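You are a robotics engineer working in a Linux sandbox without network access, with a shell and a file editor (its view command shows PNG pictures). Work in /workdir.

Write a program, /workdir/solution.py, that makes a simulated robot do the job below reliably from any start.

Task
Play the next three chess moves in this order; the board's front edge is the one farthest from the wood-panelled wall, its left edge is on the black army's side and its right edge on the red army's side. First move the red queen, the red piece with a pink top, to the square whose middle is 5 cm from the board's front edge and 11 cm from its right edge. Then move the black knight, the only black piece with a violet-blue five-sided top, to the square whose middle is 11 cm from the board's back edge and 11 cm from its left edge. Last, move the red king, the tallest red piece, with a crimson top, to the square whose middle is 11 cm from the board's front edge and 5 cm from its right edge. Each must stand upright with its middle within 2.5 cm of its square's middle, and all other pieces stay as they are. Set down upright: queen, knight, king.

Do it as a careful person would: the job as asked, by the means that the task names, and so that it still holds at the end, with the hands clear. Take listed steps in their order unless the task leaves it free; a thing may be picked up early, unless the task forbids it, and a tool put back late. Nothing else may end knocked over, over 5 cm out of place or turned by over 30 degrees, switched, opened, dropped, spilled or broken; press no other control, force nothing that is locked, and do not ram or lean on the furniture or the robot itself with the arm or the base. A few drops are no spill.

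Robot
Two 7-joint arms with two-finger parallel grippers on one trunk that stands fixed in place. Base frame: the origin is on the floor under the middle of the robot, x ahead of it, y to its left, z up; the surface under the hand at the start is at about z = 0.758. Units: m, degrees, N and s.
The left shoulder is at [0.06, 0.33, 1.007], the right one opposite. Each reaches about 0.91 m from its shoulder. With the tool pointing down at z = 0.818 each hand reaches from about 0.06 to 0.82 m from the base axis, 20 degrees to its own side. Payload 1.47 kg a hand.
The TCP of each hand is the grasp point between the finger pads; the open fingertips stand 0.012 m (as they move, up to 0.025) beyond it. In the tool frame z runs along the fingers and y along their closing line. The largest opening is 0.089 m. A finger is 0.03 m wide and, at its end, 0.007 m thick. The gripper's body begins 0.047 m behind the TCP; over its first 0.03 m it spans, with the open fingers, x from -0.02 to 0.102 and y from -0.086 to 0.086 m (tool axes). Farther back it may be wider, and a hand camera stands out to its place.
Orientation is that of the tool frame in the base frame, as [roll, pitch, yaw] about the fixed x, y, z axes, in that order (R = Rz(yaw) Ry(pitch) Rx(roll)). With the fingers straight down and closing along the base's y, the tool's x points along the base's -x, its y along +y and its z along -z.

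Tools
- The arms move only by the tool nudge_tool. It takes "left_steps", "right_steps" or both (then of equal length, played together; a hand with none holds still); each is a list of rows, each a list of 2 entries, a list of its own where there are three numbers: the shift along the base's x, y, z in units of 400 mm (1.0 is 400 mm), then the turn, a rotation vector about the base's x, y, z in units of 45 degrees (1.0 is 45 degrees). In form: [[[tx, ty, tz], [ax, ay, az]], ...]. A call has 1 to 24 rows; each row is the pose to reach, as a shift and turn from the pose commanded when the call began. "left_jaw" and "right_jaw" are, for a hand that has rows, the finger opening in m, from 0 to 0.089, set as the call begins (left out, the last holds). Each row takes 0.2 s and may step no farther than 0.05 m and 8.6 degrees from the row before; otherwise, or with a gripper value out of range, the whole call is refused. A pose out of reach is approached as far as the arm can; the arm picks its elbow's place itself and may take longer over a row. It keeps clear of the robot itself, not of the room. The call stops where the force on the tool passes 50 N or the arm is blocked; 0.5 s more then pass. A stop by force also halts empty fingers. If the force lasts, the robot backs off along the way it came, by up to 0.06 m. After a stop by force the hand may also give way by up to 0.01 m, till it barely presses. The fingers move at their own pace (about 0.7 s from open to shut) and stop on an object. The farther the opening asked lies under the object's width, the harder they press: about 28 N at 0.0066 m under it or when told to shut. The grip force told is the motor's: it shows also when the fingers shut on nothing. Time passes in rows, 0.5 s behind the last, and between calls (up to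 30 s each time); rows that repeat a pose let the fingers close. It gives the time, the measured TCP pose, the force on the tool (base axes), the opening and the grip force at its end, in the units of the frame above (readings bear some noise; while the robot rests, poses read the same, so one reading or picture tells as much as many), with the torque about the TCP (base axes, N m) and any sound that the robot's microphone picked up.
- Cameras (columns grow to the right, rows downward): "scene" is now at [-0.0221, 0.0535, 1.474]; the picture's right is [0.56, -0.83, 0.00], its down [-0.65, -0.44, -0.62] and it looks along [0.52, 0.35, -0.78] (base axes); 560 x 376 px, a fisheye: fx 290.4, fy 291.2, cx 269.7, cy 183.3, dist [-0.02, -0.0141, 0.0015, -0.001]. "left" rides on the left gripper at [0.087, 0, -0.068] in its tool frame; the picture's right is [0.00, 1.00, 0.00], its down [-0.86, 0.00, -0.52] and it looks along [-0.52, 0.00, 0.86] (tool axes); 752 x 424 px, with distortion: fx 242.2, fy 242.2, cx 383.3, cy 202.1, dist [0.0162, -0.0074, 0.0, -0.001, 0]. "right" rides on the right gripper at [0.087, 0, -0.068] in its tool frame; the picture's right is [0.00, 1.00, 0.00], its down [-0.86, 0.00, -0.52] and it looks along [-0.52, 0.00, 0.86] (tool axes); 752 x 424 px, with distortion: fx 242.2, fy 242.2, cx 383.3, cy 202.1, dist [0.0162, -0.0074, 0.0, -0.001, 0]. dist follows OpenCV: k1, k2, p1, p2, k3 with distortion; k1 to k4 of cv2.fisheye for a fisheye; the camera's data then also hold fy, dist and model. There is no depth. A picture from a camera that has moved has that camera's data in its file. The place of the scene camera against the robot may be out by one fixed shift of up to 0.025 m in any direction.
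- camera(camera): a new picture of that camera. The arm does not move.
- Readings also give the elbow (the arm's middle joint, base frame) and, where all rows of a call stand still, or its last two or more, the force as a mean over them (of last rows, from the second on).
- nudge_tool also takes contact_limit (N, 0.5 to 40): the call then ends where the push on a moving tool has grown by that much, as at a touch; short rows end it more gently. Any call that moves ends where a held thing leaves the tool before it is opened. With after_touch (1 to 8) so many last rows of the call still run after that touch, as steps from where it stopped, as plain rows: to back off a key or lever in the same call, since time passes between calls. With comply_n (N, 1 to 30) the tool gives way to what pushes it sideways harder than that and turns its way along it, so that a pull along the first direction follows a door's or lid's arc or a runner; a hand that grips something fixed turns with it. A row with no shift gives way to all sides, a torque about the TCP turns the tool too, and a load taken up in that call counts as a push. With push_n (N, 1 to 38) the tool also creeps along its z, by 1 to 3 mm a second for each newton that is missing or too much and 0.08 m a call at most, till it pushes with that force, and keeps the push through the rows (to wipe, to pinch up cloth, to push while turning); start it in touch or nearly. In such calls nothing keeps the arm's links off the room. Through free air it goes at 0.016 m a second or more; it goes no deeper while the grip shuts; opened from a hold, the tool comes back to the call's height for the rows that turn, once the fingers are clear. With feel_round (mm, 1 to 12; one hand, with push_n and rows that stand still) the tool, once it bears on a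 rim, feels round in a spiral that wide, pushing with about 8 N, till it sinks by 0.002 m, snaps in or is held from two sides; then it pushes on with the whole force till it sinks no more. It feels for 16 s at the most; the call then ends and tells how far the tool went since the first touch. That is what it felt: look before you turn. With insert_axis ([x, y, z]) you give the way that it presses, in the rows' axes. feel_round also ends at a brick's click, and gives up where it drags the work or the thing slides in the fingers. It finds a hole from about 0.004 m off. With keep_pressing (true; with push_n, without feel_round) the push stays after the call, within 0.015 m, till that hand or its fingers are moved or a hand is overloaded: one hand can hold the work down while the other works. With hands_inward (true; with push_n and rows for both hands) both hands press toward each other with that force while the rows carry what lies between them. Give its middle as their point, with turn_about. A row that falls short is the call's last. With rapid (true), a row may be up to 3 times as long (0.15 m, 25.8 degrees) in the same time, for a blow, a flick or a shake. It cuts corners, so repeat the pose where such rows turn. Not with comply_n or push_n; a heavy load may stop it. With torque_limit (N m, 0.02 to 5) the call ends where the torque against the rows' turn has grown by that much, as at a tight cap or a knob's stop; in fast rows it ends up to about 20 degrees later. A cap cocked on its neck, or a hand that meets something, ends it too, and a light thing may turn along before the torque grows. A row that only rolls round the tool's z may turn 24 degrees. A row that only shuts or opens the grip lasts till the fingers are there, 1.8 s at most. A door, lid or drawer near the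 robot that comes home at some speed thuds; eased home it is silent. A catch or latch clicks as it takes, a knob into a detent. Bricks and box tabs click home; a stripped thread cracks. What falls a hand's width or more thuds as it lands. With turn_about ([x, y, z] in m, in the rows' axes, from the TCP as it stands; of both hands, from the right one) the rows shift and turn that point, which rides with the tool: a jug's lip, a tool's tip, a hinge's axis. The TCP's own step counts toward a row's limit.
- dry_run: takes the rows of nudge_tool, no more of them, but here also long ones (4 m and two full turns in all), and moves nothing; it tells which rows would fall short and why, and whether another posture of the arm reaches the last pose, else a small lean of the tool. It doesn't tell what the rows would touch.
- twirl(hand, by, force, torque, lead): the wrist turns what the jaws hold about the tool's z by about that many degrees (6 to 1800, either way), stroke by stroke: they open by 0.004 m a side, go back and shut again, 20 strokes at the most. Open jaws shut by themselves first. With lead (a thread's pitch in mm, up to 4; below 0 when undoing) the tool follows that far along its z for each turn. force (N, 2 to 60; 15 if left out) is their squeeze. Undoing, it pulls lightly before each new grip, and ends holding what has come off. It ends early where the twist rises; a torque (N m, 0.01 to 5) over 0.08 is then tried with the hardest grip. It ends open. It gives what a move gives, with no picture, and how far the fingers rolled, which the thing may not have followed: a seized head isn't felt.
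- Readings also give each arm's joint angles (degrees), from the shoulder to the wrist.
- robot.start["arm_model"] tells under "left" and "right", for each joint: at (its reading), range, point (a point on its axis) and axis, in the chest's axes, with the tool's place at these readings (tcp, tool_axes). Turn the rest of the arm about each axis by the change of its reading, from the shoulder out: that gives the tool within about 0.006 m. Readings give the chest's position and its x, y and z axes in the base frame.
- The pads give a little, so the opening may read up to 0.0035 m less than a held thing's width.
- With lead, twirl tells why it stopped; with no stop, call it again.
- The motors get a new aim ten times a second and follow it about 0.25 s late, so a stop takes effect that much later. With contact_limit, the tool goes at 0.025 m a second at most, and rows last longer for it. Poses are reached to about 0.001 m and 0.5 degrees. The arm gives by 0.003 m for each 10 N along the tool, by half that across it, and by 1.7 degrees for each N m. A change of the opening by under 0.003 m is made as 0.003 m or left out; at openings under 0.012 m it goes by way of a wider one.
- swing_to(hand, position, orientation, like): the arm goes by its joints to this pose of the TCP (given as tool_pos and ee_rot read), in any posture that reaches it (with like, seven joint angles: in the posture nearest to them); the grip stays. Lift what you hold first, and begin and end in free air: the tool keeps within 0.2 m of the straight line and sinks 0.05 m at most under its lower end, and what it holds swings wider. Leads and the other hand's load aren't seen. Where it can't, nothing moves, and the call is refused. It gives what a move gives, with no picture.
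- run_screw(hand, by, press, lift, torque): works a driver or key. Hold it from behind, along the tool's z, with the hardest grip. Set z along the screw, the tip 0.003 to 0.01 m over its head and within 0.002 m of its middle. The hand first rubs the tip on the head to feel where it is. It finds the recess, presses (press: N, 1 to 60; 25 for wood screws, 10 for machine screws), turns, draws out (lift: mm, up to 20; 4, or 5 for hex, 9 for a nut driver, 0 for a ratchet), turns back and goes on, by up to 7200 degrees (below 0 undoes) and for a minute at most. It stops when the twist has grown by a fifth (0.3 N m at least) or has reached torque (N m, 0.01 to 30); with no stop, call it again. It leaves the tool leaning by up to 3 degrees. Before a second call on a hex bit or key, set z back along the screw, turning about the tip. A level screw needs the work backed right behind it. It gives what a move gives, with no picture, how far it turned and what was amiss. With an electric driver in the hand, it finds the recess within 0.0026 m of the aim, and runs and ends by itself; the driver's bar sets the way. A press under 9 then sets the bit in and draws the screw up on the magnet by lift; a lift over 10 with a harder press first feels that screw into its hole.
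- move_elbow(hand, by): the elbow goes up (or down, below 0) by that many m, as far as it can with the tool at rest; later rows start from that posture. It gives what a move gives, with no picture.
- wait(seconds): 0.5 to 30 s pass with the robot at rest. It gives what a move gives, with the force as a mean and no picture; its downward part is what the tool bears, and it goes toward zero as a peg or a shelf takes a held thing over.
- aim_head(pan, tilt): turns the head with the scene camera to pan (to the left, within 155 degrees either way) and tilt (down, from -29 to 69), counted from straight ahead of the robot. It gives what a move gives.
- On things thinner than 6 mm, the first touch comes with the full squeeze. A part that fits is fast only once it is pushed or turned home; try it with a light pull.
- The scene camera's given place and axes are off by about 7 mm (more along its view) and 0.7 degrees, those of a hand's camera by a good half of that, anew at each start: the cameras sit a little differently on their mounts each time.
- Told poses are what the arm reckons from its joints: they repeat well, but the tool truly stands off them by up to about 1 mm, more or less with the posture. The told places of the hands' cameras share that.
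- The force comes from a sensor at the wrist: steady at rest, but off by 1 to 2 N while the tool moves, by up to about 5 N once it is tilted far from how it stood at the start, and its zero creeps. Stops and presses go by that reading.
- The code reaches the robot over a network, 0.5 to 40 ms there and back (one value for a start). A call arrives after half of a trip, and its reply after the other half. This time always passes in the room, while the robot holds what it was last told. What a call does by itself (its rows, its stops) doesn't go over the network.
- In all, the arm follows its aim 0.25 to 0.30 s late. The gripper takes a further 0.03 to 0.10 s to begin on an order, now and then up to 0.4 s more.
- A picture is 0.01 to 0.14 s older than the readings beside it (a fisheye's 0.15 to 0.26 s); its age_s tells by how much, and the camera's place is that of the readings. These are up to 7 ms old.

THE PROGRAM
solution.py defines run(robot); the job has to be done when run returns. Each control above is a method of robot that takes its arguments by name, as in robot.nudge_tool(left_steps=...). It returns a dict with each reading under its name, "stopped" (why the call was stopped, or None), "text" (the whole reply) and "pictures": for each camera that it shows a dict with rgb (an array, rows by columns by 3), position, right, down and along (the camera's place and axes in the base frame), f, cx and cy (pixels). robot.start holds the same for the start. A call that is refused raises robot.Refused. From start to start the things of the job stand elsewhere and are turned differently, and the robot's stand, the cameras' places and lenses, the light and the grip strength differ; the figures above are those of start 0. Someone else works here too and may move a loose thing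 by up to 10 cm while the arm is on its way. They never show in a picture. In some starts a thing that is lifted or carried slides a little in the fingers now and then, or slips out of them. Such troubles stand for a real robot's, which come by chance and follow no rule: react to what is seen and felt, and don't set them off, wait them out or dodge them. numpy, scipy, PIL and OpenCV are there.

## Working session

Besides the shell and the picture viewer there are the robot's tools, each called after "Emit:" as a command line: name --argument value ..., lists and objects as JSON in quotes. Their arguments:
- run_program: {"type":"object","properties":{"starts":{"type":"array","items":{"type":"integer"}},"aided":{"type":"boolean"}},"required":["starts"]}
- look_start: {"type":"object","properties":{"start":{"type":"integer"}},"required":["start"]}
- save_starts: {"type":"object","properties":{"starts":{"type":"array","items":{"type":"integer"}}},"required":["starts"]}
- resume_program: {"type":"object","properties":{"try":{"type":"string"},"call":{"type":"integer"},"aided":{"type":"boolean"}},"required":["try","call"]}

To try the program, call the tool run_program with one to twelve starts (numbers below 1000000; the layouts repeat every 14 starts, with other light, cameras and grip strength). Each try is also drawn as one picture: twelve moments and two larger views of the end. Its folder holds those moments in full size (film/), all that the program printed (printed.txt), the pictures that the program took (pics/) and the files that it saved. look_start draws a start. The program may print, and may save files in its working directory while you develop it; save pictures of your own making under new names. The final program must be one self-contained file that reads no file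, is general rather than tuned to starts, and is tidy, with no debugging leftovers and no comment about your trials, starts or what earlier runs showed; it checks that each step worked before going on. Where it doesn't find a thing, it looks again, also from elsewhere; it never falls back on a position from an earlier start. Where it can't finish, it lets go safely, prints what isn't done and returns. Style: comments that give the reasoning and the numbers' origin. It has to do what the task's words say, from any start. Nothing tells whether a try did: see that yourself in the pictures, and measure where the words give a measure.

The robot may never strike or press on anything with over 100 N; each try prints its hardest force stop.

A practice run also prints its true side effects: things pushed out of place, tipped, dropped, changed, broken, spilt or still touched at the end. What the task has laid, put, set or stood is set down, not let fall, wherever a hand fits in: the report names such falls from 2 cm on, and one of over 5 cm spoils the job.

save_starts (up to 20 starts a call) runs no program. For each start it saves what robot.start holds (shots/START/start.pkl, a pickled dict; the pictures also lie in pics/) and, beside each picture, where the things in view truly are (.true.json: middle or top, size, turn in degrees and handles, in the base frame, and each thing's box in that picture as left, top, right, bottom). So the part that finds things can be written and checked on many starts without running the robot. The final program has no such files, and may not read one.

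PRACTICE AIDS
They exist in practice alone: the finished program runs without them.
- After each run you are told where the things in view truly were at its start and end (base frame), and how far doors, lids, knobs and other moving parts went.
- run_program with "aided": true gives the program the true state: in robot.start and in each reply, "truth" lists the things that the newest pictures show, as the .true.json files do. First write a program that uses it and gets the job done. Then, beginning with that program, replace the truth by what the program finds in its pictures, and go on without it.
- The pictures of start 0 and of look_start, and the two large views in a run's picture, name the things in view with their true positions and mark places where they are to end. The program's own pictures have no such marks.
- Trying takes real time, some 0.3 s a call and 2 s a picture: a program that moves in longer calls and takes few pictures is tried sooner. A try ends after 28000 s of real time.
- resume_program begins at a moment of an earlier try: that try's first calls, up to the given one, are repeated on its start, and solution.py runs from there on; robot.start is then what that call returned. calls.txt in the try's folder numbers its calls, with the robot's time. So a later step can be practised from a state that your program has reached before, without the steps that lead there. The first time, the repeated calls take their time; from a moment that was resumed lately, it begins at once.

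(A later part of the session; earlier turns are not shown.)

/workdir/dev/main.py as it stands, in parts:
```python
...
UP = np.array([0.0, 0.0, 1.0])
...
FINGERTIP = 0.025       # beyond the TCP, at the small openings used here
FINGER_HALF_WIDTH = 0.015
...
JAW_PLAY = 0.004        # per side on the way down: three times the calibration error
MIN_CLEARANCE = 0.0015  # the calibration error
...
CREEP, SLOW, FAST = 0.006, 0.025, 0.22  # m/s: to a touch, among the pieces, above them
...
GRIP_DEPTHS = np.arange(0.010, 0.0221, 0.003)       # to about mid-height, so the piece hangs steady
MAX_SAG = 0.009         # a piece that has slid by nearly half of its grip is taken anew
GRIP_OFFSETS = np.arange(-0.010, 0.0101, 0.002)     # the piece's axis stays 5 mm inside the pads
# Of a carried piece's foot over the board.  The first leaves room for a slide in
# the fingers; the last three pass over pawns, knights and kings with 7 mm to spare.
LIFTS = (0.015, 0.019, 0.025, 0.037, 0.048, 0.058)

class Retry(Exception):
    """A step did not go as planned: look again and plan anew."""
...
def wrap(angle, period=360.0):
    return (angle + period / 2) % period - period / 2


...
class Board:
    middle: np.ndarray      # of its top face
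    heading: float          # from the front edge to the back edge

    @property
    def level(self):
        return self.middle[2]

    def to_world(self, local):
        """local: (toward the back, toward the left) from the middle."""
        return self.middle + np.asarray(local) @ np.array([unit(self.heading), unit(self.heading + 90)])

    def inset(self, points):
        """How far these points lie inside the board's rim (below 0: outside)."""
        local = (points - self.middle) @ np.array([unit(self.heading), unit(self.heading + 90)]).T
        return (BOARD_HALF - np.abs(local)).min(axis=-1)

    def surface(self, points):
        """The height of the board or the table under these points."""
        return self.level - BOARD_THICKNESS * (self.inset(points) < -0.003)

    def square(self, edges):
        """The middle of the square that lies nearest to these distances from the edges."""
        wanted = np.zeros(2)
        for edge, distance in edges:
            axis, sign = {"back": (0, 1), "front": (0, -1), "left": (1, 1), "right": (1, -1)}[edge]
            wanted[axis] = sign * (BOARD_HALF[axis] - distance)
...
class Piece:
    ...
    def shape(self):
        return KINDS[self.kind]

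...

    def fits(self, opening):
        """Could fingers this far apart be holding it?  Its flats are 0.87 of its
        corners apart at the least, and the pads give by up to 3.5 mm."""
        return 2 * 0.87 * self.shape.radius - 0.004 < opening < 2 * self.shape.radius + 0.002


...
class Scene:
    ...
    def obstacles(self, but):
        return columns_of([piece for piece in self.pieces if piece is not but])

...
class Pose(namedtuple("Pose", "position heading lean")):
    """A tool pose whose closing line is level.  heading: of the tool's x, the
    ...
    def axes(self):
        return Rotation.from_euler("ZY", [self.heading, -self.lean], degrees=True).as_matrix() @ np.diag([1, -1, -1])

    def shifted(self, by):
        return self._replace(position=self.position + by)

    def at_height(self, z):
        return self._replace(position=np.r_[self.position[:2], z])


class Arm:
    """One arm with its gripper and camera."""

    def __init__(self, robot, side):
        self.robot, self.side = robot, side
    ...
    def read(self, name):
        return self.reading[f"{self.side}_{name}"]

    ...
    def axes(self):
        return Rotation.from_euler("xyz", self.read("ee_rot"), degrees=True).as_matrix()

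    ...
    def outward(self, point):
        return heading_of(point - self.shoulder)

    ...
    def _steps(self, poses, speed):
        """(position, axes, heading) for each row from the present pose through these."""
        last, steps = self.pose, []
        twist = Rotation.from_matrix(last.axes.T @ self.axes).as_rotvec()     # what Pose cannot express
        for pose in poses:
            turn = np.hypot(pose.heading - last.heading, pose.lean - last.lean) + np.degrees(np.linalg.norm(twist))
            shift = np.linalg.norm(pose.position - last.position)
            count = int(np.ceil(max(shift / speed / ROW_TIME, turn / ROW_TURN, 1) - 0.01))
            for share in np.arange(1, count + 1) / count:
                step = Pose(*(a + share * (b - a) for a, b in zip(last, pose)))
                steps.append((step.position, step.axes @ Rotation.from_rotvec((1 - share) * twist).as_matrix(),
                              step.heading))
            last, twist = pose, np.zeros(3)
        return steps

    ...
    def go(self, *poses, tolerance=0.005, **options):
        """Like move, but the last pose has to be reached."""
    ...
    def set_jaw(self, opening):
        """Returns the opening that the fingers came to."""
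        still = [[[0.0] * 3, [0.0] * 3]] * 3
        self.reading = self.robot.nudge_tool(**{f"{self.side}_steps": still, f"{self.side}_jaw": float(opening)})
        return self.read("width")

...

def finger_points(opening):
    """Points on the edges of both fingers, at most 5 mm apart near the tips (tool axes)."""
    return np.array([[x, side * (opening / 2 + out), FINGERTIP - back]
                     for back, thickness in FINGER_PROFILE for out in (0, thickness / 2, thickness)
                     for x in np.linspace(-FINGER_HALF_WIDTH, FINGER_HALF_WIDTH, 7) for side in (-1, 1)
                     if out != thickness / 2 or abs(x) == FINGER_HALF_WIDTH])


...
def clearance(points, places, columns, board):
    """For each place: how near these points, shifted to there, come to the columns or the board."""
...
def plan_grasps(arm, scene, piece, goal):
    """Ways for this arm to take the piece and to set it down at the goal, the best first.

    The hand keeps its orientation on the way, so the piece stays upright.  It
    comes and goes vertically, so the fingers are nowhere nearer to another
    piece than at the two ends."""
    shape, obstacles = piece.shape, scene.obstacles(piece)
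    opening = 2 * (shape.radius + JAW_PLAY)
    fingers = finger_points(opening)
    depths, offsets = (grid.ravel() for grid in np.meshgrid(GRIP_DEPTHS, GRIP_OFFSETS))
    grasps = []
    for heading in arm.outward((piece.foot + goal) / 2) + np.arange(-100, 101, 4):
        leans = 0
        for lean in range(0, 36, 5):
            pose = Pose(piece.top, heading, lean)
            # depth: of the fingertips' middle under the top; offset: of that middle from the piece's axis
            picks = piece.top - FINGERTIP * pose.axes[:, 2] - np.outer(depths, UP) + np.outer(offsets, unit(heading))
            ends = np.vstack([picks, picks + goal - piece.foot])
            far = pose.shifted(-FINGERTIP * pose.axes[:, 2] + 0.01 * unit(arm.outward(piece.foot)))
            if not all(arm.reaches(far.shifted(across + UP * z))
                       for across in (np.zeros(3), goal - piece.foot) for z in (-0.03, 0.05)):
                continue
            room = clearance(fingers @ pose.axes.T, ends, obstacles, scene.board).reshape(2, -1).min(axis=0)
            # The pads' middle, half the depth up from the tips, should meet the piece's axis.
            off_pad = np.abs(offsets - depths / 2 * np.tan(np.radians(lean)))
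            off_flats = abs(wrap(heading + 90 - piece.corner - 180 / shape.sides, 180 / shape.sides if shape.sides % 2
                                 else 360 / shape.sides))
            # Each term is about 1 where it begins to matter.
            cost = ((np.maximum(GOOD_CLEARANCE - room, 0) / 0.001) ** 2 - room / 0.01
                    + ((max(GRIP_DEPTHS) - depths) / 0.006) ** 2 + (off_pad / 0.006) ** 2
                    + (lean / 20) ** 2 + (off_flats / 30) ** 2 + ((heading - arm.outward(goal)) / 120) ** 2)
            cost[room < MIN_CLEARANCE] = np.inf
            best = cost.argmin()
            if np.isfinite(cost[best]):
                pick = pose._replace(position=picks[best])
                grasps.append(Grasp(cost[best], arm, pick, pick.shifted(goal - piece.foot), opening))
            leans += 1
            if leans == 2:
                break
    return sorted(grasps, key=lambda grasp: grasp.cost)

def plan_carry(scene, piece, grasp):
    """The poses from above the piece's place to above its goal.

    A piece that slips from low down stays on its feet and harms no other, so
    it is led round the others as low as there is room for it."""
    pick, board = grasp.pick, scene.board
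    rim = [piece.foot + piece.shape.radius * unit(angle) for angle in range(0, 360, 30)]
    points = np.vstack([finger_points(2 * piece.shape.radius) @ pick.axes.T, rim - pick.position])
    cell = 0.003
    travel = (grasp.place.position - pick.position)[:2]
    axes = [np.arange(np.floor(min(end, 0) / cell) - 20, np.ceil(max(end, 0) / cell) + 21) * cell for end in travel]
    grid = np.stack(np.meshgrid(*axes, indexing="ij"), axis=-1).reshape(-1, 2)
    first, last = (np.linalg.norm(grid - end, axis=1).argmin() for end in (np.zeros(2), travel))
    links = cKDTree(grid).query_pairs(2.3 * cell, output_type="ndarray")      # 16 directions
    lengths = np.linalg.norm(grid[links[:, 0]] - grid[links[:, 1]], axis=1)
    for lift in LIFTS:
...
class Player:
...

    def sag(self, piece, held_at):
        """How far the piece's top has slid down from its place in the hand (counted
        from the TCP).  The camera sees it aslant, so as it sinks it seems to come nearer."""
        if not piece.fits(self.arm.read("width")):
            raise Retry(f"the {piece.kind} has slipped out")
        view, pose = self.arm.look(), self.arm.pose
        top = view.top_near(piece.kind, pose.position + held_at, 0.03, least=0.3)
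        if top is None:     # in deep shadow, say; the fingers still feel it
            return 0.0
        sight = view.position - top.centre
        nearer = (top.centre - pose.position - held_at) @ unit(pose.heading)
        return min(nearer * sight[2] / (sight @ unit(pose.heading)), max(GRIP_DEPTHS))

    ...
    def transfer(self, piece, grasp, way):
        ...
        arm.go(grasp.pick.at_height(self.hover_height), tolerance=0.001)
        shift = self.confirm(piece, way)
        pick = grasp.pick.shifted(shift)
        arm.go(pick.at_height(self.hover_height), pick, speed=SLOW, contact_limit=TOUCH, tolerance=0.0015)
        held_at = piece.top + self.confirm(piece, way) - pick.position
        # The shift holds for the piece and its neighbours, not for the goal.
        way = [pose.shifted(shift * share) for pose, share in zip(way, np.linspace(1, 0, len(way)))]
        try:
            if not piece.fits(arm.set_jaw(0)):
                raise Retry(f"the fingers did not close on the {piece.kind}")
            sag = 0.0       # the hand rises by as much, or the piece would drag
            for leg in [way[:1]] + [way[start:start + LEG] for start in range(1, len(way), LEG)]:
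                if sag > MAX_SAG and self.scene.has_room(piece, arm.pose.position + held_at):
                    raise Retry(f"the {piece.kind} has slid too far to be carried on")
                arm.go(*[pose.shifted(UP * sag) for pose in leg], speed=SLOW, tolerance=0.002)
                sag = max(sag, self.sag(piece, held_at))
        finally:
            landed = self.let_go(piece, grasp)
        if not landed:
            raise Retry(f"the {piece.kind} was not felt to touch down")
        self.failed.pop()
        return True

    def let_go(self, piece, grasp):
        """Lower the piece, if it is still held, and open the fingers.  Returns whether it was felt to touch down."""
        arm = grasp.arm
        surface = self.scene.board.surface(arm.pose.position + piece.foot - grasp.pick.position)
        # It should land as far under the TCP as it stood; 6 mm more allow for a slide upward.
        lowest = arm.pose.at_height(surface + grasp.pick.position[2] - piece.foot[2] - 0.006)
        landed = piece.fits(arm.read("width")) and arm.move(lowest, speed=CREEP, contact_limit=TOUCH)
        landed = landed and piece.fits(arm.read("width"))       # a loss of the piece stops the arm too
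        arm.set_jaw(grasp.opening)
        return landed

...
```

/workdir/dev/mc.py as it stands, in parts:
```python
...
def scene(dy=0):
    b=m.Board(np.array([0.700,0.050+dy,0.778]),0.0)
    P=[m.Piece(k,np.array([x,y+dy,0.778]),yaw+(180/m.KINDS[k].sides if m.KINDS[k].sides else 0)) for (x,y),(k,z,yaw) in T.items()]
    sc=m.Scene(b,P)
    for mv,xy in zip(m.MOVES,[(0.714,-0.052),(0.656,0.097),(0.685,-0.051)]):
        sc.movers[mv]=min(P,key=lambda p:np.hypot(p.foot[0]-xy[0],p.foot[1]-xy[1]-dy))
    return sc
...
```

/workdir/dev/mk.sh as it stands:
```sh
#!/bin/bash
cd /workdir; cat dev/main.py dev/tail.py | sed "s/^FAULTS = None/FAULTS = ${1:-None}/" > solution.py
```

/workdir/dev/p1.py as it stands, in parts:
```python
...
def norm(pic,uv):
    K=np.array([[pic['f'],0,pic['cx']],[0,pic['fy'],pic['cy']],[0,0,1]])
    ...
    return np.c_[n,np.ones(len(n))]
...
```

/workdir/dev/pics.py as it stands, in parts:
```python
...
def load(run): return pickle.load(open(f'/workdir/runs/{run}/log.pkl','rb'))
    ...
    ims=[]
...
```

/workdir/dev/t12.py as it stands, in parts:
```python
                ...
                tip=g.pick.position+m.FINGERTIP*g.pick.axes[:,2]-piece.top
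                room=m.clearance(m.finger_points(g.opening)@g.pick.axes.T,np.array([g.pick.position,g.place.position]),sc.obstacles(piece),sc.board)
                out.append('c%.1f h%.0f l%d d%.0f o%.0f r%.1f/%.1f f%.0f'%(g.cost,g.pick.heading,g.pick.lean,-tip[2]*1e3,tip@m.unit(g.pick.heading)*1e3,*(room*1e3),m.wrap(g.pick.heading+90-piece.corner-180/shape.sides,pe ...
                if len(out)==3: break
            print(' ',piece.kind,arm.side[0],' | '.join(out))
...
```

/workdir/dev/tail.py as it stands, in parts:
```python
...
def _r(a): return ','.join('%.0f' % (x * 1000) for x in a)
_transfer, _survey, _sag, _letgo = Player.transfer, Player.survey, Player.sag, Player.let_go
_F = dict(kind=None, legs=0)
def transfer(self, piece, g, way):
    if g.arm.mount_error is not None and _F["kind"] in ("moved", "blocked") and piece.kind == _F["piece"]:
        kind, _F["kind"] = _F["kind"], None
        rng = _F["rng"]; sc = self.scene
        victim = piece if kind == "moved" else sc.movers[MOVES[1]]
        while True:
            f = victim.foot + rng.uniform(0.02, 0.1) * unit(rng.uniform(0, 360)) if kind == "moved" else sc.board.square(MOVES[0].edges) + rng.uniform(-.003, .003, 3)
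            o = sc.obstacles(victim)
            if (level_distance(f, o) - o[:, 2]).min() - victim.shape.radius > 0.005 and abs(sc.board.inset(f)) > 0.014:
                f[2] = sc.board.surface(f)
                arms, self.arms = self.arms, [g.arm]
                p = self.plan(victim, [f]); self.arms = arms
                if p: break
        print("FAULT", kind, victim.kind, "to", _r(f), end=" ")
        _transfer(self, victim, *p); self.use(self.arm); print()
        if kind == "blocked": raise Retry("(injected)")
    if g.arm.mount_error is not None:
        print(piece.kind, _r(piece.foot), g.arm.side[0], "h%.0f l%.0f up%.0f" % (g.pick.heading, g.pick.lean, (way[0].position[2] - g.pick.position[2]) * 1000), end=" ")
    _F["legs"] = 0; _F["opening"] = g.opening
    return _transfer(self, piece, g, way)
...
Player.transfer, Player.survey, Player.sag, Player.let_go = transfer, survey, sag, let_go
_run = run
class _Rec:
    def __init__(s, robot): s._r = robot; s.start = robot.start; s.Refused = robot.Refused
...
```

```bash
cd /workdir && cp dev/main.py dev/main_v16.py && python - <<'EOF'
s=open('dev/main.py').read()
def rep(a,b):
    global s
    assert s.count(a)==1,(s.count(a),a)
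    s=s.replace(a,b)
rep('''    def fits(self, opening):
        """Could fingers this far apart be holding it?  Its flats are 0.87 of its
        corners apart at the least, and the pads give by up to 3.5 mm."""
        return 2 * 0.87 * self.shape.radius - 0.004 < opening < 2 * self.shape.radius + 0.002
''','''    @property
    def widths(self):
        """Across its flats (with an odd number, from one to a corner) and across its corners."""
        to_flat = self.shape.radius * np.cos(np.pi / self.shape.sides)
        return to_flat + (self.shape.radius if self.shape.sides % 2 else to_flat), 2 * self.shape.radius

    def fits(self, opening):
        """Could fingers this far apart be holding it?  The pads give by up to 3.5 mm."""
        return self.widths[0] - 0.004 < opening < self.widths[1] + 0.002

    def off_flats(self, heading):
        """The least turn of the piece after which a hand with this heading closes on a flat."""
        sides = self.shape.sides
        return wrap(heading + 90 - self.corner - 180 / sides, (180 if sides % 2 else 360) / sides)
''')
rep('''        return self._replace(position=np.r_[self.position[:2], z])
''','''        return self._replace(position=np.r_[self.position[:2], z])

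    def turned(self, by, about):
        """Turned about the vertical through this point."""
        position = about + Rotation.from_euler("z", by, degrees=True).apply(self.position - about)
        return Pose(position, self.heading + by, self.lean)
''')
rep('''            shift = np.linalg.norm(pose.position - last.position)
''','''            # The speed also holds for the gripper's far end, 0.1 m from the tool's axis.
            shift = max(np.linalg.norm(pose.position - last.position), 0.1 * np.radians(turn))
''')
rep('''def finger_points(opening):
    """Points on the edges of both fingers, at most 5 mm apart near the tips (tool axes)."""
    return np.array([[x, side * (opening / 2 + out), FINGERTIP - back]
                     for back, thickness in FINGER_PROFILE for out in (0, thickness / 2, thickness)
                     for x in np.linspace(-FINGER_HALF_WIDTH, FINGER_HALF_WIDTH, 7) for side in (-1, 1)
                     if out != thickness / 2 or abs(x) == FINGER_HALF_WIDTH])
''','''def finger_points(narrowest, widest):
    """Points round the space that both fingers sweep between these openings, about 5 mm apart (tool axes)."""
    rim = [(x, share) for x in np.linspace(-1, 1, 7) for share in np.linspace(0, 1, 4)
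           if abs(x) == 1 or share in (0, 1)]
    return np.array([[x * FINGER_HALF_WIDTH, side * ((1 - share) * narrowest / 2 + share * (widest / 2 + thickness)),
                      FINGERTIP - back] for back, thickness in FINGER_PROFILE for x, share in rim for side in (-1, 1)])
''')
rep('''    shape, obstacles = piece.shape, scene.obstacles(piece)
    opening = 2 * (shape.radius + JAW_PLAY)
    fingers = finger_points(opening)
''','''    obstacles = scene.obstacles(piece)
    opening = piece.widths[1] + 2 * JAW_PLAY
    fingers = finger_points(piece.widths[0], opening)
''')
rep('''            off_flats = abs(wrap(heading + 90 - piece.corner - 180 / shape.sides, 180 / shape.sides if shape.sides % 2
                                 else 360 / shape.sides))
''','')
rep('''                    + (lean / 20) ** 2 + (off_flats / 30) ** 2 + ((heading - arm.outward(goal)) / 120) ** 2)
''','''                    + (lean / 20) ** 2 + (piece.off_flats(heading) / 45) ** 2
                    + ((heading - arm.outward(goal)) / 120) ** 2)
''')
rep('''def plan_carry(scene, piece, grasp):''','''def plan_strokes(scene, piece, grasp):
    """Pairs of poses between which the hand turns the piece where it stands, till
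    its flats face the pads.  Held by two corners, it could snap round on the way
    and drop before the fingers have closed up.  The less room, the more strokes."""
    turn = piece.off_flats(grasp.pick.heading)
    if abs(turn) < SQUARE_ENOUGH:
        return []
    fingers = finger_points(piece.widths[0], grasp.opening)
    for count in range(1, 5):
        stroke = [grasp.pick.turned(share * turn / count, piece.foot) for share in (-0.5, 0.5)]
        room = min(clearance(fingers @ pose.axes.T, pose.position[None], scene.obstacles(piece), scene.board)[0]
                   for pose in stroke)
        if room > 2 * MIN_CLEARANCE:
            return [stroke] * count
    return []


def plan_carry(scene, piece, grasp):''')
rep("finger_points(2 * piece.shape.radius)","finger_points(*piece.widths)")
rep('''MAX_SAG =''','''SQUARE_ENOUGH = 8       # degrees off a piece's flats: it is then under 1.3 mm wider than across them
MAX_SAG =''')
rep('''        try:
            if not piece.fits(arm.set_jaw(0)):
                raise Retry(f"the fingers did not close on the {piece.kind}")
''','''        try:
            for begin, end in plan_strokes(self.scene, piece, grasp):
                arm.go(begin.shifted(shift), speed=SLOW)
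                self.grip(piece)
                arm.go(end.shifted(shift), speed=SLOW)
                arm.set_jaw(grasp.opening)
            arm.go(pick, speed=SLOW)
            self.grip(piece)
''')
rep('''    def let_go(self, piece, grasp):''','''    def grip(self, piece):
        if not piece.fits(self.arm.set_jaw(0)):
            raise Retry(f"the fingers did not close on the {piece.kind}")

    def let_go(self, piece, grasp):''')
open('dev/main.py','w').write(s)
s=open('dev/t12.py').read()
rep("m.finger_points(g.opening)","m.finger_points(piece.widths[0],g.opening)")
rep("                if len(out)==3: break","                w=m.plan_carry(sc,piece,g); out[-1]+=' x%d up%.0f'%(len(m.plan_strokes(sc,piece,g)),1e3*(w[0].position[2]-g.pick.position[2]))\n                if len(out)==2: break")
open('dev/t12.py','w').write(s)
EOF
awk 'length>120' dev/main.py; time python dev/t12.py 016_start731954 016_start640777 016_start123456
```

```text
016_start731954
  queen l c6.6 h-1 l20 d10 o2 r3.8/20.0 f-30 x0 up15 | c17.9 h-13 l25 d10 o6 r1.5/20.0 f18 x0 up15
  queen r c2.5 h-0 l10 d22 o2 r3.6/20.0 f-29 x0 up19
  knight l c1.1 h-90 l10 d22 o8 r5.1/20.0 f-12 x2 up15 | c3.8 h-78 l10 d16 o10 r4.2/20.0 f0 x0 up15
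  knight r c4.7 h85 l30 d13 o0 r5.2/20.0 f-16 x1 up15 | c5.0 h65 l20 d10 o-2 r4.8/20.0 f-0 x0 up15
  king l c0.5 h6 l15 d22 o6 r4.8/6.0 f12 x1 up15 | c1.3 h-6 l15 d19 o8 r7.9/4.7 f-0 x0 up15
  king r c-0.1 h1 l5 d22 o4 r6.3/5.2 f8 x0 up15 | c0.4 h13 l5 d22 o6 r5.5/7.1 f20 x1 up15
016_start640777
  queen l c9.3 h-0 l30 d10 o8 r3.5/20.0 f-30 x0 up15 | c16.9 h-12 l25 d10 o6 r1.7/20.0 f18 x0 up15
  queen r c0.3 h-0 l5 d22 o0 r4.6/20.0 f-29 x3 up25 | c8.3 h-12 l5 d22 o0 r2.1/20.0 f19 x0 up25
  knight l c2.3 h-90 l20 d19 o10 r5.4/20.0 f-12 x1 up15 | c5.9 h-78 l15 d13 o10 r3.8/20.0 f-0 x0 up15
  knight r c3.6 h90 l25 d19 o-4 r4.9/20.0 f-12 x1 up15 | c4.6 h78 l25 d13 o-2 r4.4/20.0 f12 x1 up15
  king l c1.0 h2 l20 d22 o8 r6.0/5.4 f4 x0 up15 | c2.4 h-10 l20 d19 o10 r7.7/4.4 f-8 x0 up15
  king r c-0.2 h1 l0 d22 o2 r5.6/4.7 f3 x0 up15 | c0.2 h13 l0 d22 o4 r4.7/7.8 f15 x1 up15
016_start123456
  queen l c13.4 h-4 l35 d10 o8 r2.6/20.0 f27 x0 up15 | c18.9 h-16 l35 d10 o10 r1.7/20.0 f15 x0 up15
  queen r c-0.1 h-0 l0 d22 o0 r5.2/20.0 f-29 x2 up25 | c5.4 h12 l0 d22 o0 r2.7/20.0 f-17 x0 up25
  knight l c5.2 h-85 l25 d13 o10 r4.5/20.0 f-7 x0 up15 | c7.4 h-53 l15 d10 o8 r3.6/19.4 f-11 x2 up15
  knight r c2.7 h87 l15 d22 o-6 r5.1/20.0 f-15 x1 up15 | c3.9 h75 l10 d22 o-10 r5.0/19.1 f9 x1 up15
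  king l c2.9 h-1 l30 d19 o10 r7.3/4.6 f4 x0 up15 | c3.9 h-13 l25 d16 o10 r7.3/4.2 f-8 x0 up15
  king r c-0.3 h1 l0 d22 o2 r6.0/4.9 f6 x0 up15 | c0.1 h13 l0 d22 o4 r5.1/7.8 f18 x1 up15
real	0m26.496s
user	0m26.375s
sys	0m0.363s
```

```bash
cd /workdir && python - <<'EOF'
s=open('dev/main.py').read()
def rep(a,b):
    global s
    assert s.count(a)==1,(s.count(a),a)
    s=s.replace(a,b)
rep("    for count in range(1, 5):\n","    for count, needed in ((1, 0.004), (2, 0.003), (3, 0.0025), (4, MIN_CLEARANCE)):\n")
rep("        if room > 2 * MIN_CLEARANCE:\n","        if room > needed:\n")
open('dev/main.py','w').write(s)
s=open('dev/tail.py').read()
rep('''"h%.0f l%.0f up%.0f" % (g.pick.heading, g.pick.lean, (way[0].position[2] - g.pick.position[2]) * 1000), end=" ")''',
    '''"h%.0f l%.0f up%.0f x%d" % (g.pick.heading, g.pick.lean, (way[0].position[2] - g.pick.position[2]) * 1000, len(plan_strokes(self.scene, piece, g))), end=" ")''')
rep('''Player.transfer, Player.survey''','''_grip = Player.grip
def grip(self, piece):
    _grip(self, piece); print("g%.1f" % (self.arm.read("width") * 1000), end=" ")
Player.grip = grip
Player.transfer, Player.survey''')
open('dev/tail.py','w').write(s)
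EOF
python dev/t12.py 016_start731954 | grep -v ' l c'; dev/mk.sh; python -c "import solution"
```

```text
016_start731954
  queen r c2.5 h-0 l10 d22 o2 r3.6/20.0 f-29 x4 up19
  knight r c4.7 h85 l30 d13 o0 r5.2/20.0 f-16 x2 up15 | c5.0 h65 l20 d10 o-2 r4.8/20.0 f-0 x0 up15
  king r c-0.1 h1 l5 d22 o4 r6.3/5.2 f8 x0 up15 | c0.4 h13 l5 d22 o6 r5.5/7.1 f20 x2 up15Traceback (most recent call last):
  File "<stdin>", line 12, in <module>
  File "<stdin>", line 4, in rep
AssertionError: (2, 'Player.transfer, Player.survey')
```

Emit:
run_program --starts '[731954,640777,123456]'

```text
start 731954: the program ran to its end; ended at 237 s after 149 calls; force stops 0; side effects: none; picture: runs/017_start731954/film.png
truly, at the start (base frame, m): chess queen middle [0.714, -0.052, 0.801], turned -31.0 degrees; chess square g5 top [0.63, 0.034, 0.778], turned -90.0 degrees; chess knight middle [0.656, 0.097, 0.798], turned -78.0 degrees; chess square d4 top [0.712, 0.066, 0.778], turned -90.0 degrees; chess king middle [0.685, -0.051, 0.803], turned -48.0 degrees; chess square e7 top [0.686, -0.022, 0.778], turned -90.0 degrees; chess rook middle [0.596, 0.148, 0.795], turned -90.0 degrees; chess pawn middle [0.601, 0.12, 0.793], turned -52.0 degrees; chess pawn middle [0.627, 0.12, 0.793], turned 60.0 degrees; chess rook middle [0.604, -0.052, 0.795], turned -91.0 degrees; chess bishop middle [0.659, 0.147, 0.798], turned 2.0 degrees; chess knight middle [0.632, -0.053, 0.798], turned -60.0 degrees; chess pawn middle [0.604, -0.021, 0.793], turned -98.0 degrees; usb plug middle [0.573, 0.278, 0.762], turned -124.0 degrees; chess pawn middle [0.654, 0.122, 0.793], turned -60.0 degrees; chess pawn middle [0.628, -0.022, 0.793], turned -140.0 degrees
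truly, at the end (base frame, m): chess queen middle [0.63, 0.035, 0.801], turned -62.0 degrees; chess square g5 top [0.63, 0.034, 0.778], turned -90.0 degrees; chess knight middle [0.713, 0.072, 0.798], turned -89.0 degrees; chess square d4 top [0.712, 0.066, 0.778], turned -90.0 degrees; chess king middle [0.685, -0.022, 0.803], turned -36.0 degrees; chess square e7 top [0.686, -0.022, 0.778], turned -90.0 degrees; usb lead middle [0.722, 0.357, 0.76]; clock start key middle [0.786, -0.505, 0.787], slid to -0.0 (shut 0.0, open 0.002); usb plug middle [0.573, 0.278, 0.762], turned -124.0 degrees; clock minutes key middle [0.786, -0.55, 0.787], slid to -0.0 (shut 0.0, open 0.002); clock rocker middle [0.813, -0.55, 0.787], turned to 6.0 degrees (shut -6.0, open 6.0); clock clear key middle [0.786, -0.595, 0.787], slid to -0.0 (shut 0.0, open 0.002); clock battery lid middle [0.85, -0.55, 0.787], turned to -0.0 degrees (shut 0.0, open 110.0); chess clock middle [0.82, -0.55, 0.764], turned -90.0 degrees; chess king middle [0.686, 0.154, 0.803], turned -10.0 degrees; chess bishop middle [0.659, 0.147, 0.798], turned 2.0 degrees
truly, parts that move: clock start key slides from 0 (shut) to 2 (open) mm: -0 at the start, -0 to -0 on the way, -0 at the end; clock minutes key slides from 0 (shut) to 2 (open) mm: -0 at the start, -0 to -0 on the way, -0 at the end; clock rocker turns from -6 (shut) to 6 (open) degrees: 6 at the start, 6 to 6 on the way, 6 at the end; clock clear key slides from 0 (shut) to 2 (open) mm: -0 at the start, -0 to -0 on the way, -0 at the end; clock battery lid turns from 0 (shut) to 110 (open) degrees: -0 at the start, -0 to -0 on the way, -0 at the end; chess board half turns from 0 (shut) to 180 (open) degrees: 0 at the start, 0 to 0 on the way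, 0 at the end
 S l 31 [121, 66, 29]
 S r 31 [121, 66, 29]
queen 714,-51,778 r h-0 l10 up19 |18.5 2|18.5 2|18.5 2|18.5 2|18.5 2|down 0.4 True S r 31 [2, 66, 29]
knight 654,97,778 l h-90 l10 up15 |19.6 -3|19.6 -5|19.6 -6|down -0.5 True S l 31 [2, 5, 29]
king 685,-51,778 r h5 l5 up15 |19.2 -1|19.2 -1|19.2 -1|down -0.3 True S r 31 [2, 5, 1]
The red queen's move is done.
The black knight's move is done.
The red king's move is done.

start 640777: the program ran to its end; ended at 239 s after 147 calls; force stops 0; side effects: none; picture: runs/017_start640777/film.png
truly, at the start (base frame, m): chess queen middle [0.714, -0.102, 0.801], turned -31.0 degrees; chess square g5 top [0.63, -0.016, 0.778], turned -90.0 degrees; chess knight middle [0.656, 0.047, 0.798], turned -78.0 degrees; chess square d4 top [0.712, 0.016, 0.778], turned -90.0 degrees; chess king middle [0.685, -0.101, 0.803], turned -48.0 degrees; chess square e7 top [0.686, -0.072, 0.778], turned -90.0 degrees; chess rook middle [0.596, 0.098, 0.795], turned -90.0 degrees; chess pawn middle [0.601, 0.07, 0.793], turned -52.0 degrees; chess pawn middle [0.627, 0.07, 0.793], turned 60.0 degrees; chess rook middle [0.604, -0.102, 0.795], turned -91.0 degrees; chess knight middle [0.632, -0.103, 0.798], turned -60.0 degrees; chess bishop middle [0.659, 0.097, 0.798], turned 2.0 degrees; chess pawn middle [0.654, 0.072, 0.793], turned -60.0 degrees; usb plug middle [0.573, 0.228, 0.762], turned -124.0 degrees; chess bishop middle [0.657, -0.1, 0.798], turned -4.0 degrees; chess king middle [0.686, 0.104, 0.803], turned -10.0 degrees
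truly, at the end (base frame, m): chess queen middle [0.63, -0.015, 0.801], turned -61.0 degrees; chess square g5 top [0.63, -0.016, 0.778], turned -90.0 degrees; chess knight middle [0.712, 0.019, 0.798], turned -89.0 degrees; chess square d4 top [0.712, 0.016, 0.778], turned -90.0 degrees; chess king middle [0.688, -0.072, 0.803], turned -38.0 degrees; chess square e7 top [0.686, -0.072, 0.778], turned -90.0 degrees; usb lead middle [0.722, 0.307, 0.76]; clock start key middle [0.786, -0.555, 0.787], slid to -0.0 (shut 0.0, open 0.002); usb plug middle [0.573, 0.228, 0.762], turned -124.0 degrees; clock minutes key middle [0.786, -0.6, 0.787], slid to -0.0 (shut 0.0, open 0.002); clock rocker middle [0.813, -0.6, 0.787], turned to 6.0 degrees (shut -6.0, open 6.0); clock clear key middle [0.786, -0.645, 0.787], slid to -0.0 (shut 0.0, open 0.002); clock battery lid middle [0.85, -0.6, 0.787], turned to -0.0 degrees (shut 0.0, open 110.0); chess clock middle [0.82, -0.6, 0.764], turned -90.0 degrees; chess knight middle [0.632, -0.103, 0.798], turned -60.0 degrees; chess king middle [0.686, 0.104, 0.803], turned -10.0 degrees
truly, parts that move: clock start key slides from 0 (shut) to 2 (open) mm: -0 at the start, -0 to -0 on the way, -0 at the end; clock minutes key slides from 0 (shut) to 2 (open) mm: -0 at the start, -0 to -0 on the way, -0 at the end; clock rocker turns from -6 (shut) to 6 (open) degrees: 6 at the start, 6 to 6 on the way, 6 at the end; clock clear key slides from 0 (shut) to 2 (open) mm: -0 at the start, -0 to -0 on the way, -0 at the end; clock battery lid turns from 0 (shut) to 110 (open) degrees: -0 at the start, -0 to -0 on the way, -0 at the end; chess board half turns from 0 (shut) to 180 (open) degrees: 0 at the start, 0 to 0 on the way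, 0 at the end
 S l 31 [121, 66, 29]
 S r 31 [121, 66, 29]
queen 713,-101,777 r h-0 l5 up25 |18.4 1|18.4 1|18.4 2|18.4 1|18.4 1|down 0.2 True S r 31 [2, 66, 29]
knight 654,47,778 l h-90 l20 up15 |19.7 1|19.7 -0|19.7 -4|down 0.5 True S l 31 [1, 4, 29]
king 686,-101,777 r h5 l0 up15 |19.0 -0|19.0 0|down -0.3 True S r 31 [2, 3, 3]
The red queen's move is done.
The black knight's move is done.
The red king's move is done.

start 123456: the program ran to its end; ended at 193 s after 122 calls; force stops 0; side effects: none; picture: runs/017_start123456/film.png
truly, at the start (base frame, m): chess queen middle [0.714, -0.152, 0.801], turned -31.0 degrees; chess square g5 top [0.63, -0.066, 0.778], turned -90.0 degrees; chess knight middle [0.656, -0.003, 0.798], turned -78.0 degrees; chess square d4 top [0.712, -0.034, 0.778], turned -90.0 degrees; chess king middle [0.685, -0.151, 0.803], turned -48.0 degrees; chess square e7 top [0.686, -0.122, 0.778], turned -90.0 degrees; chess rook middle [0.604, -0.152, 0.795], turned -91.0 degrees; chess knight middle [0.632, -0.153, 0.798], turned -60.0 degrees; chess bishop middle [0.657, -0.15, 0.798], turned -4.0 degrees; chess rook middle [0.596, 0.048, 0.795], turned -90.0 degrees; chess pawn middle [0.604, -0.121, 0.793], turned -98.0 degrees; chess pawn middle [0.601, 0.02, 0.793], turned -52.0 degrees; chess pawn middle [0.628, -0.122, 0.793], turned -140.0 degrees; chess pawn middle [0.656, -0.121, 0.793], turned -35.0 degrees; chess pawn middle [0.627, 0.02, 0.793], turned 60.0 degrees; usb plug middle [0.573, 0.178, 0.762], turned -124.0 degrees
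truly, at the end (base frame, m): chess queen middle [0.63, -0.066, 0.801], turned -60.0 degrees; chess square g5 top [0.63, -0.066, 0.778], turned -90.0 degrees; chess knight middle [0.714, -0.035, 0.798], turned -94.0 degrees; chess square d4 top [0.712, -0.034, 0.778], turned -90.0 degrees; chess king middle [0.685, -0.122, 0.803], turned -47.0 degrees; chess square e7 top [0.686, -0.122, 0.778], turned -90.0 degrees; usb lead middle [0.722, 0.257, 0.76]; clock start key middle [0.786, -0.605, 0.787], slid to -0.0 (shut 0.0, open 0.002); chess knight middle [0.632, -0.153, 0.798], turned -60.0 degrees; chess rook middle [0.604, -0.152, 0.795], turned -91.0 degrees; chess bishop middle [0.657, -0.15, 0.798], turned -4.0 degrees; clock minutes key middle [0.786, -0.65, 0.787], slid to -0.0 (shut 0.0, open 0.002); usb plug middle [0.573, 0.178, 0.762], turned -124.0 degrees; chess bishop middle [0.743, -0.152, 0.798], turned -32.0 degrees; clock rocker middle [0.813, -0.65, 0.787], turned to 6.0 degrees (shut -6.0, open 6.0); chess pawn middle [0.628, -0.122, 0.793], turned -140.0 degrees
truly, parts that move: clock start key slides from 0 (shut) to 2 (open) mm: -0 at the start, -0 to -0 on the way, -0 at the end; clock minutes key slides from 0 (shut) to 2 (open) mm: -0 at the start, -0 to -0 on the way, -0 at the end; clock rocker turns from -6 (shut) to 6 (open) degrees: 6 at the start, 6 to 6 on the way, 6 at the end; chess board half turns from 0 (shut) to 180 (open) degrees: 0 at the start, 0 to 0 on the way, 0 at the end
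 S r 31 [122, 66, 30]
queen 714,-153,778 r h-0 l0 up25 |18.0 -0|18.0 -0|18.0 -0|18.0 1|18.0 2|down 1.4 True S r 31 [1, 66, 30]
knight 654,-3,778 r h86 l15 up15 |19.5 -2|19.5 -2|19.5 -1|down -0.3 True S r 31 [2, 1, 30]
king 685,-152,778 r h1 l0 up15 |19.2 -0|19.2 -0|19.2 -1|down 0.1 True S r 31 [1, 1, 0]
The red queen's move is done.
The black knight's move is done.
The red king's move is done.
```

```bash
cd /workdir && python - <<'EOF'
s=open('dev/main.py').read()
def rep(a,b):
    global s
    assert s.count(a)==1,(s.count(a),a)
    s=s.replace(a,b)
rep('''(180 if sides % 2 else 360) / sides)
''','''(180 if sides % 2 else 360) / sides)

    def slack(self, heading):
        """How much wider it is for a hand with this heading than across its flats."""
        corners = np.radians(self.corner - heading + np.linspace(0, 360, self.shape.sides + 1))
        return self.shape.radius * np.ptp(np.sin(corners)) - self.widths[0]
''')
rep("(piece.off_flats(heading) / 45) ** 2","(piece.slack(heading) / 0.004) ** 2")
rep('''    turn = piece.off_flats(grasp.pick.heading)
    if abs(turn) < SQUARE_ENOUGH:
        return []
''','''    if piece.slack(grasp.pick.heading) < MAX_SLACK:
        return []
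    turn = piece.off_flats(grasp.pick.heading)
''')
rep('''SQUARE_ENOUGH = 8       # degrees off a piece's flats: it is then under 1.3 mm wider than across them
MAX_SAG = 0.009         # a piece that has slid by nearly half of its grip is taken anew
GRIP_OFFSETS = np.arange(-0.010, 0.0101, 0.002)     # the piece's axis stays 5 mm inside the pads
''','''GRIP_OFFSETS = np.arange(-0.010, 0.0101, 0.002)     # the piece's axis stays 5 mm inside the pads
MAX_SLACK = 0.0016      # the fingers take that up in 13 ms, in which a piece falls by under 1 mm
MAX_SLIDE = 0.007       # a third of the grip's depth; 5 mm along the pads look the same
''')
rep('''    def sag(self, piece, held_at):
        """How far the piece's top has slid down from its place in the hand (counted
        from the TCP).  The camera sees it aslant, so as it sinks it seems to come nearer."""
''','''    def slide(self, piece, held_at):
        """How far the piece's top has slid down from its place in the hand (counted
        from the TCP).  The camera sees it aslant, so as it sinks it seems to come
        nearer.  Below 0, it has slid along the pads, away from the camera."""
''')
rep('''            sag = 0.0       # the hand rises by as much, or the piece would drag
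''','''            slide = 0.0
''')
rep('''                if sag > MAX_SAG and''','''                if abs(slide) > MAX_SLIDE and''')
rep('''                arm.go(*[pose.shifted(UP * sag) for pose in leg], speed=SLOW, tolerance=0.002)
                sag = max(sag, self.sag(piece, held_at))
''','''                # The hand rises by as much as the piece has sunk, or that would drag.
                arm.go(*[pose.shifted(UP * max(slide, 0)) for pose in leg], speed=SLOW, tolerance=0.002)
                slide = self.slide(piece, held_at)
''')
open('dev/main.py','w').write(s)
s=open('dev/tail.py').read()
s=s.replace("Player.sag","Player.slide")
rep('''"h%.0f l%.0f up%.0f" % (g.pick.heading, g.pick.lean, (way[0].position[2] - g.pick.position[2]) * 1000), end=" ")''',
    '''"h%.0f l%.0f up%.0f x%d" % (g.pick.heading, g.pick.lean, (way[0].position[2] - g.pick.position[2]) * 1000, len(plan_strokes(self.scene, piece, g))), end=" ")''')
rep('''_run = run
''','''_grip = Player.grip
def grip(self, piece):
    _grip(self, piece); print("g%.1f" % (self.arm.read("width") * 1000), end=" ")
Player.grip = grip
_run = run
''')
open('dev/tail.py','w').write(s)
EOF
awk 'length>120' dev/main.py; python dev/t12.py 016_start731954 016_start123456| grep -v 'queen l c'; dev/mk.sh; python -c "import solution"; python - <<'EOF'
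import sys; sys.path.insert(0,'/workdir/dev')
from pics import *
L=load('017_start731954')
for i,(n,k,d) in enumerate(L):
    if 32<i<56 and n=='nudge_tool': print(i,round(d['time'],1),k.get('right_jaw'),d['right_tool_pos'],d['right_ee_rot'],d['right_width'],d['right_contact_force'])
EOF
```

```text
016_start731954
  queen r c2.5 h-0 l10 d22 o2 r3.6/20.0 f-29 x4 up19
  knight l c1.1 h-90 l10 d22 o8 r5.1/20.0 f-12 x0 up15 | c3.8 h-78 l10 d16 o10 r4.2/20.0 f0 x0 up15
  knight r c4.6 h85 l30 d13 o0 r5.2/20.0 f-16 x0 up15 | c5.0 h65 l20 d10 o-2 r4.8/20.0 f-0 x0 up15
  king l c0.5 h6 l15 d22 o6 r4.8/6.0 f12 x0 up15 | c1.3 h-6 l15 d19 o8 r7.9/4.7 f-0 x0 up15
  king r c-0.1 h1 l5 d22 o4 r6.3/5.2 f8 x0 up15 | c0.4 h13 l5 d22 o6 r5.5/7.1 f20 x0 up15
016_start123456
  queen r c0.0 h-0 l0 d22 o0 r5.2/20.0 f-29 x2 up25 | c5.6 h12 l0 d22 o0 r2.7/20.0 f-17 x4 up25
  knight l c5.2 h-85 l25 d13 o10 r4.5/20.0 f-7 x0 up15 | c7.4 h-53 l15 d10 o8 r3.6/19.4 f-11 x0 up15
  knight r c2.6 h87 l15 d22 o-6 r5.1/20.0 f-15 x0 up15 | c3.9 h75 l10 d22 o-10 r5.0/19.1 f9 x0 up15
  king l c2.9 h-1 l30 d19 o10 r7.3/4.6 f4 x0 up15 | c3.9 h-13 l25 d16 o10 r7.3/4.2 f-8 x0 up15
  king r c-0.3 h1 l0 d22 o2 r6.0/4.9 f6 x0 up15 | c0.1 h13 l0 d22 o4 r5.1/7.8 f18 x0 up15
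33 56.9 None [0.7114, -0.0518, 0.8261] [179.6, -10.0, -0.5] 0.0283 [0.1, -0.1, 0.2]
35 58.3 None [0.7114, -0.0525, 0.8262] [-179.7, -10.0, 3.3] 0.0283 [0.3, -0.1, 0.1]
36 59.7 0.0 [0.7114, -0.0525, 0.8261] [-179.7, -10.0, 3.3] 0.0208 [0.3, -0.1, 0.2]
37 61.2 None [0.7122, -0.0526, 0.8261] [179.8, -10.0, -3.7] 0.0208 [0.2, 0.3, -0.1]
38 62.6 0.029 [0.7122, -0.0526, 0.8261] [179.8, -10.0, -3.7] 0.0296 [0.2, 0.2, -0.1]
39 64.2 None [0.7118, -0.0522, 0.8258] [-179.8, -10.1, 3.1] 0.0296 [0.2, 0.4, 0.1]
40 65.5 0.0 [0.7118, -0.0521, 0.8259] [-179.8, -10.1, 3.1] 0.0204 [0.3, 0.4, 0.4]
41 67.1 None [0.7119, -0.053, 0.8261] [179.8, -10.1, -3.6] 0.0204 [0.3, 0.4, 0.3]
42 68.5 0.029 [0.7119, -0.053, 0.8261] [179.8, -10.1, -3.6] 0.0293 [0.4, 0.5, 0.2]
43 70.1 None [0.7116, -0.0517, 0.8262] [-179.7, -10.1, 3.0] 0.0293 [0.0, -0.1, -0.2]
44 71.8 0.0 [0.7116, -0.0517, 0.8263] [-179.7, -10.1, 2.9] 0.0196 [0.0, 0.0, -0.1]
45 73.4 None [0.7123, -0.0527, 0.8267] [179.6, -9.6, -3.3] 0.0196 [0.3, 0.2, 0.1]
46 74.8 0.029 [0.7123, -0.0527, 0.8267] [179.6, -9.6, -3.3] 0.0296 [0.2, 0.3, -0.2]
47 76.3 None [0.7114, -0.052, 0.8255] [-180.0, -10.2, 3.2] 0.0296 [0.1, 0.1, 0.0]
48 77.9 0.0 [0.7114, -0.052, 0.8255] [-180.0, -10.2, 3.2] 0.0185 [0.1, -0.1, 0.0]
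49 79.5 None [0.7116, -0.0523, 0.8255] [-179.9, -10.1, -3.7] 0.0185 [0.0, 0.0, 0.1]
50 80.8 0.029 [0.7116, -0.0523, 0.8255] [-179.9, -10.1, -3.7] 0.0293 [-0.1, 0.0, -0.1]
51 82.2 None [0.7117, -0.0525, 0.8266] [-179.9, -9.7, -0.5] 0.0293 [-0.1, 0.0, -0.4]
52 83.6 0.0 [0.7117, -0.0526, 0.8265] [-179.9, -9.7, -0.5] 0.0185 [0.0, 0.0, -0.4]
53 85.3 None [0.7122, -0.0522, 0.8455] [-179.9, -10.2, 0.0] 0.0185 [0.2, 0.2, -0.1]
55 88.4 None [0.7113, -0.0219, 0.847] [-179.9, -10.2, 0.0] 0.0185 [0.2, 0.1, -0.3]
```

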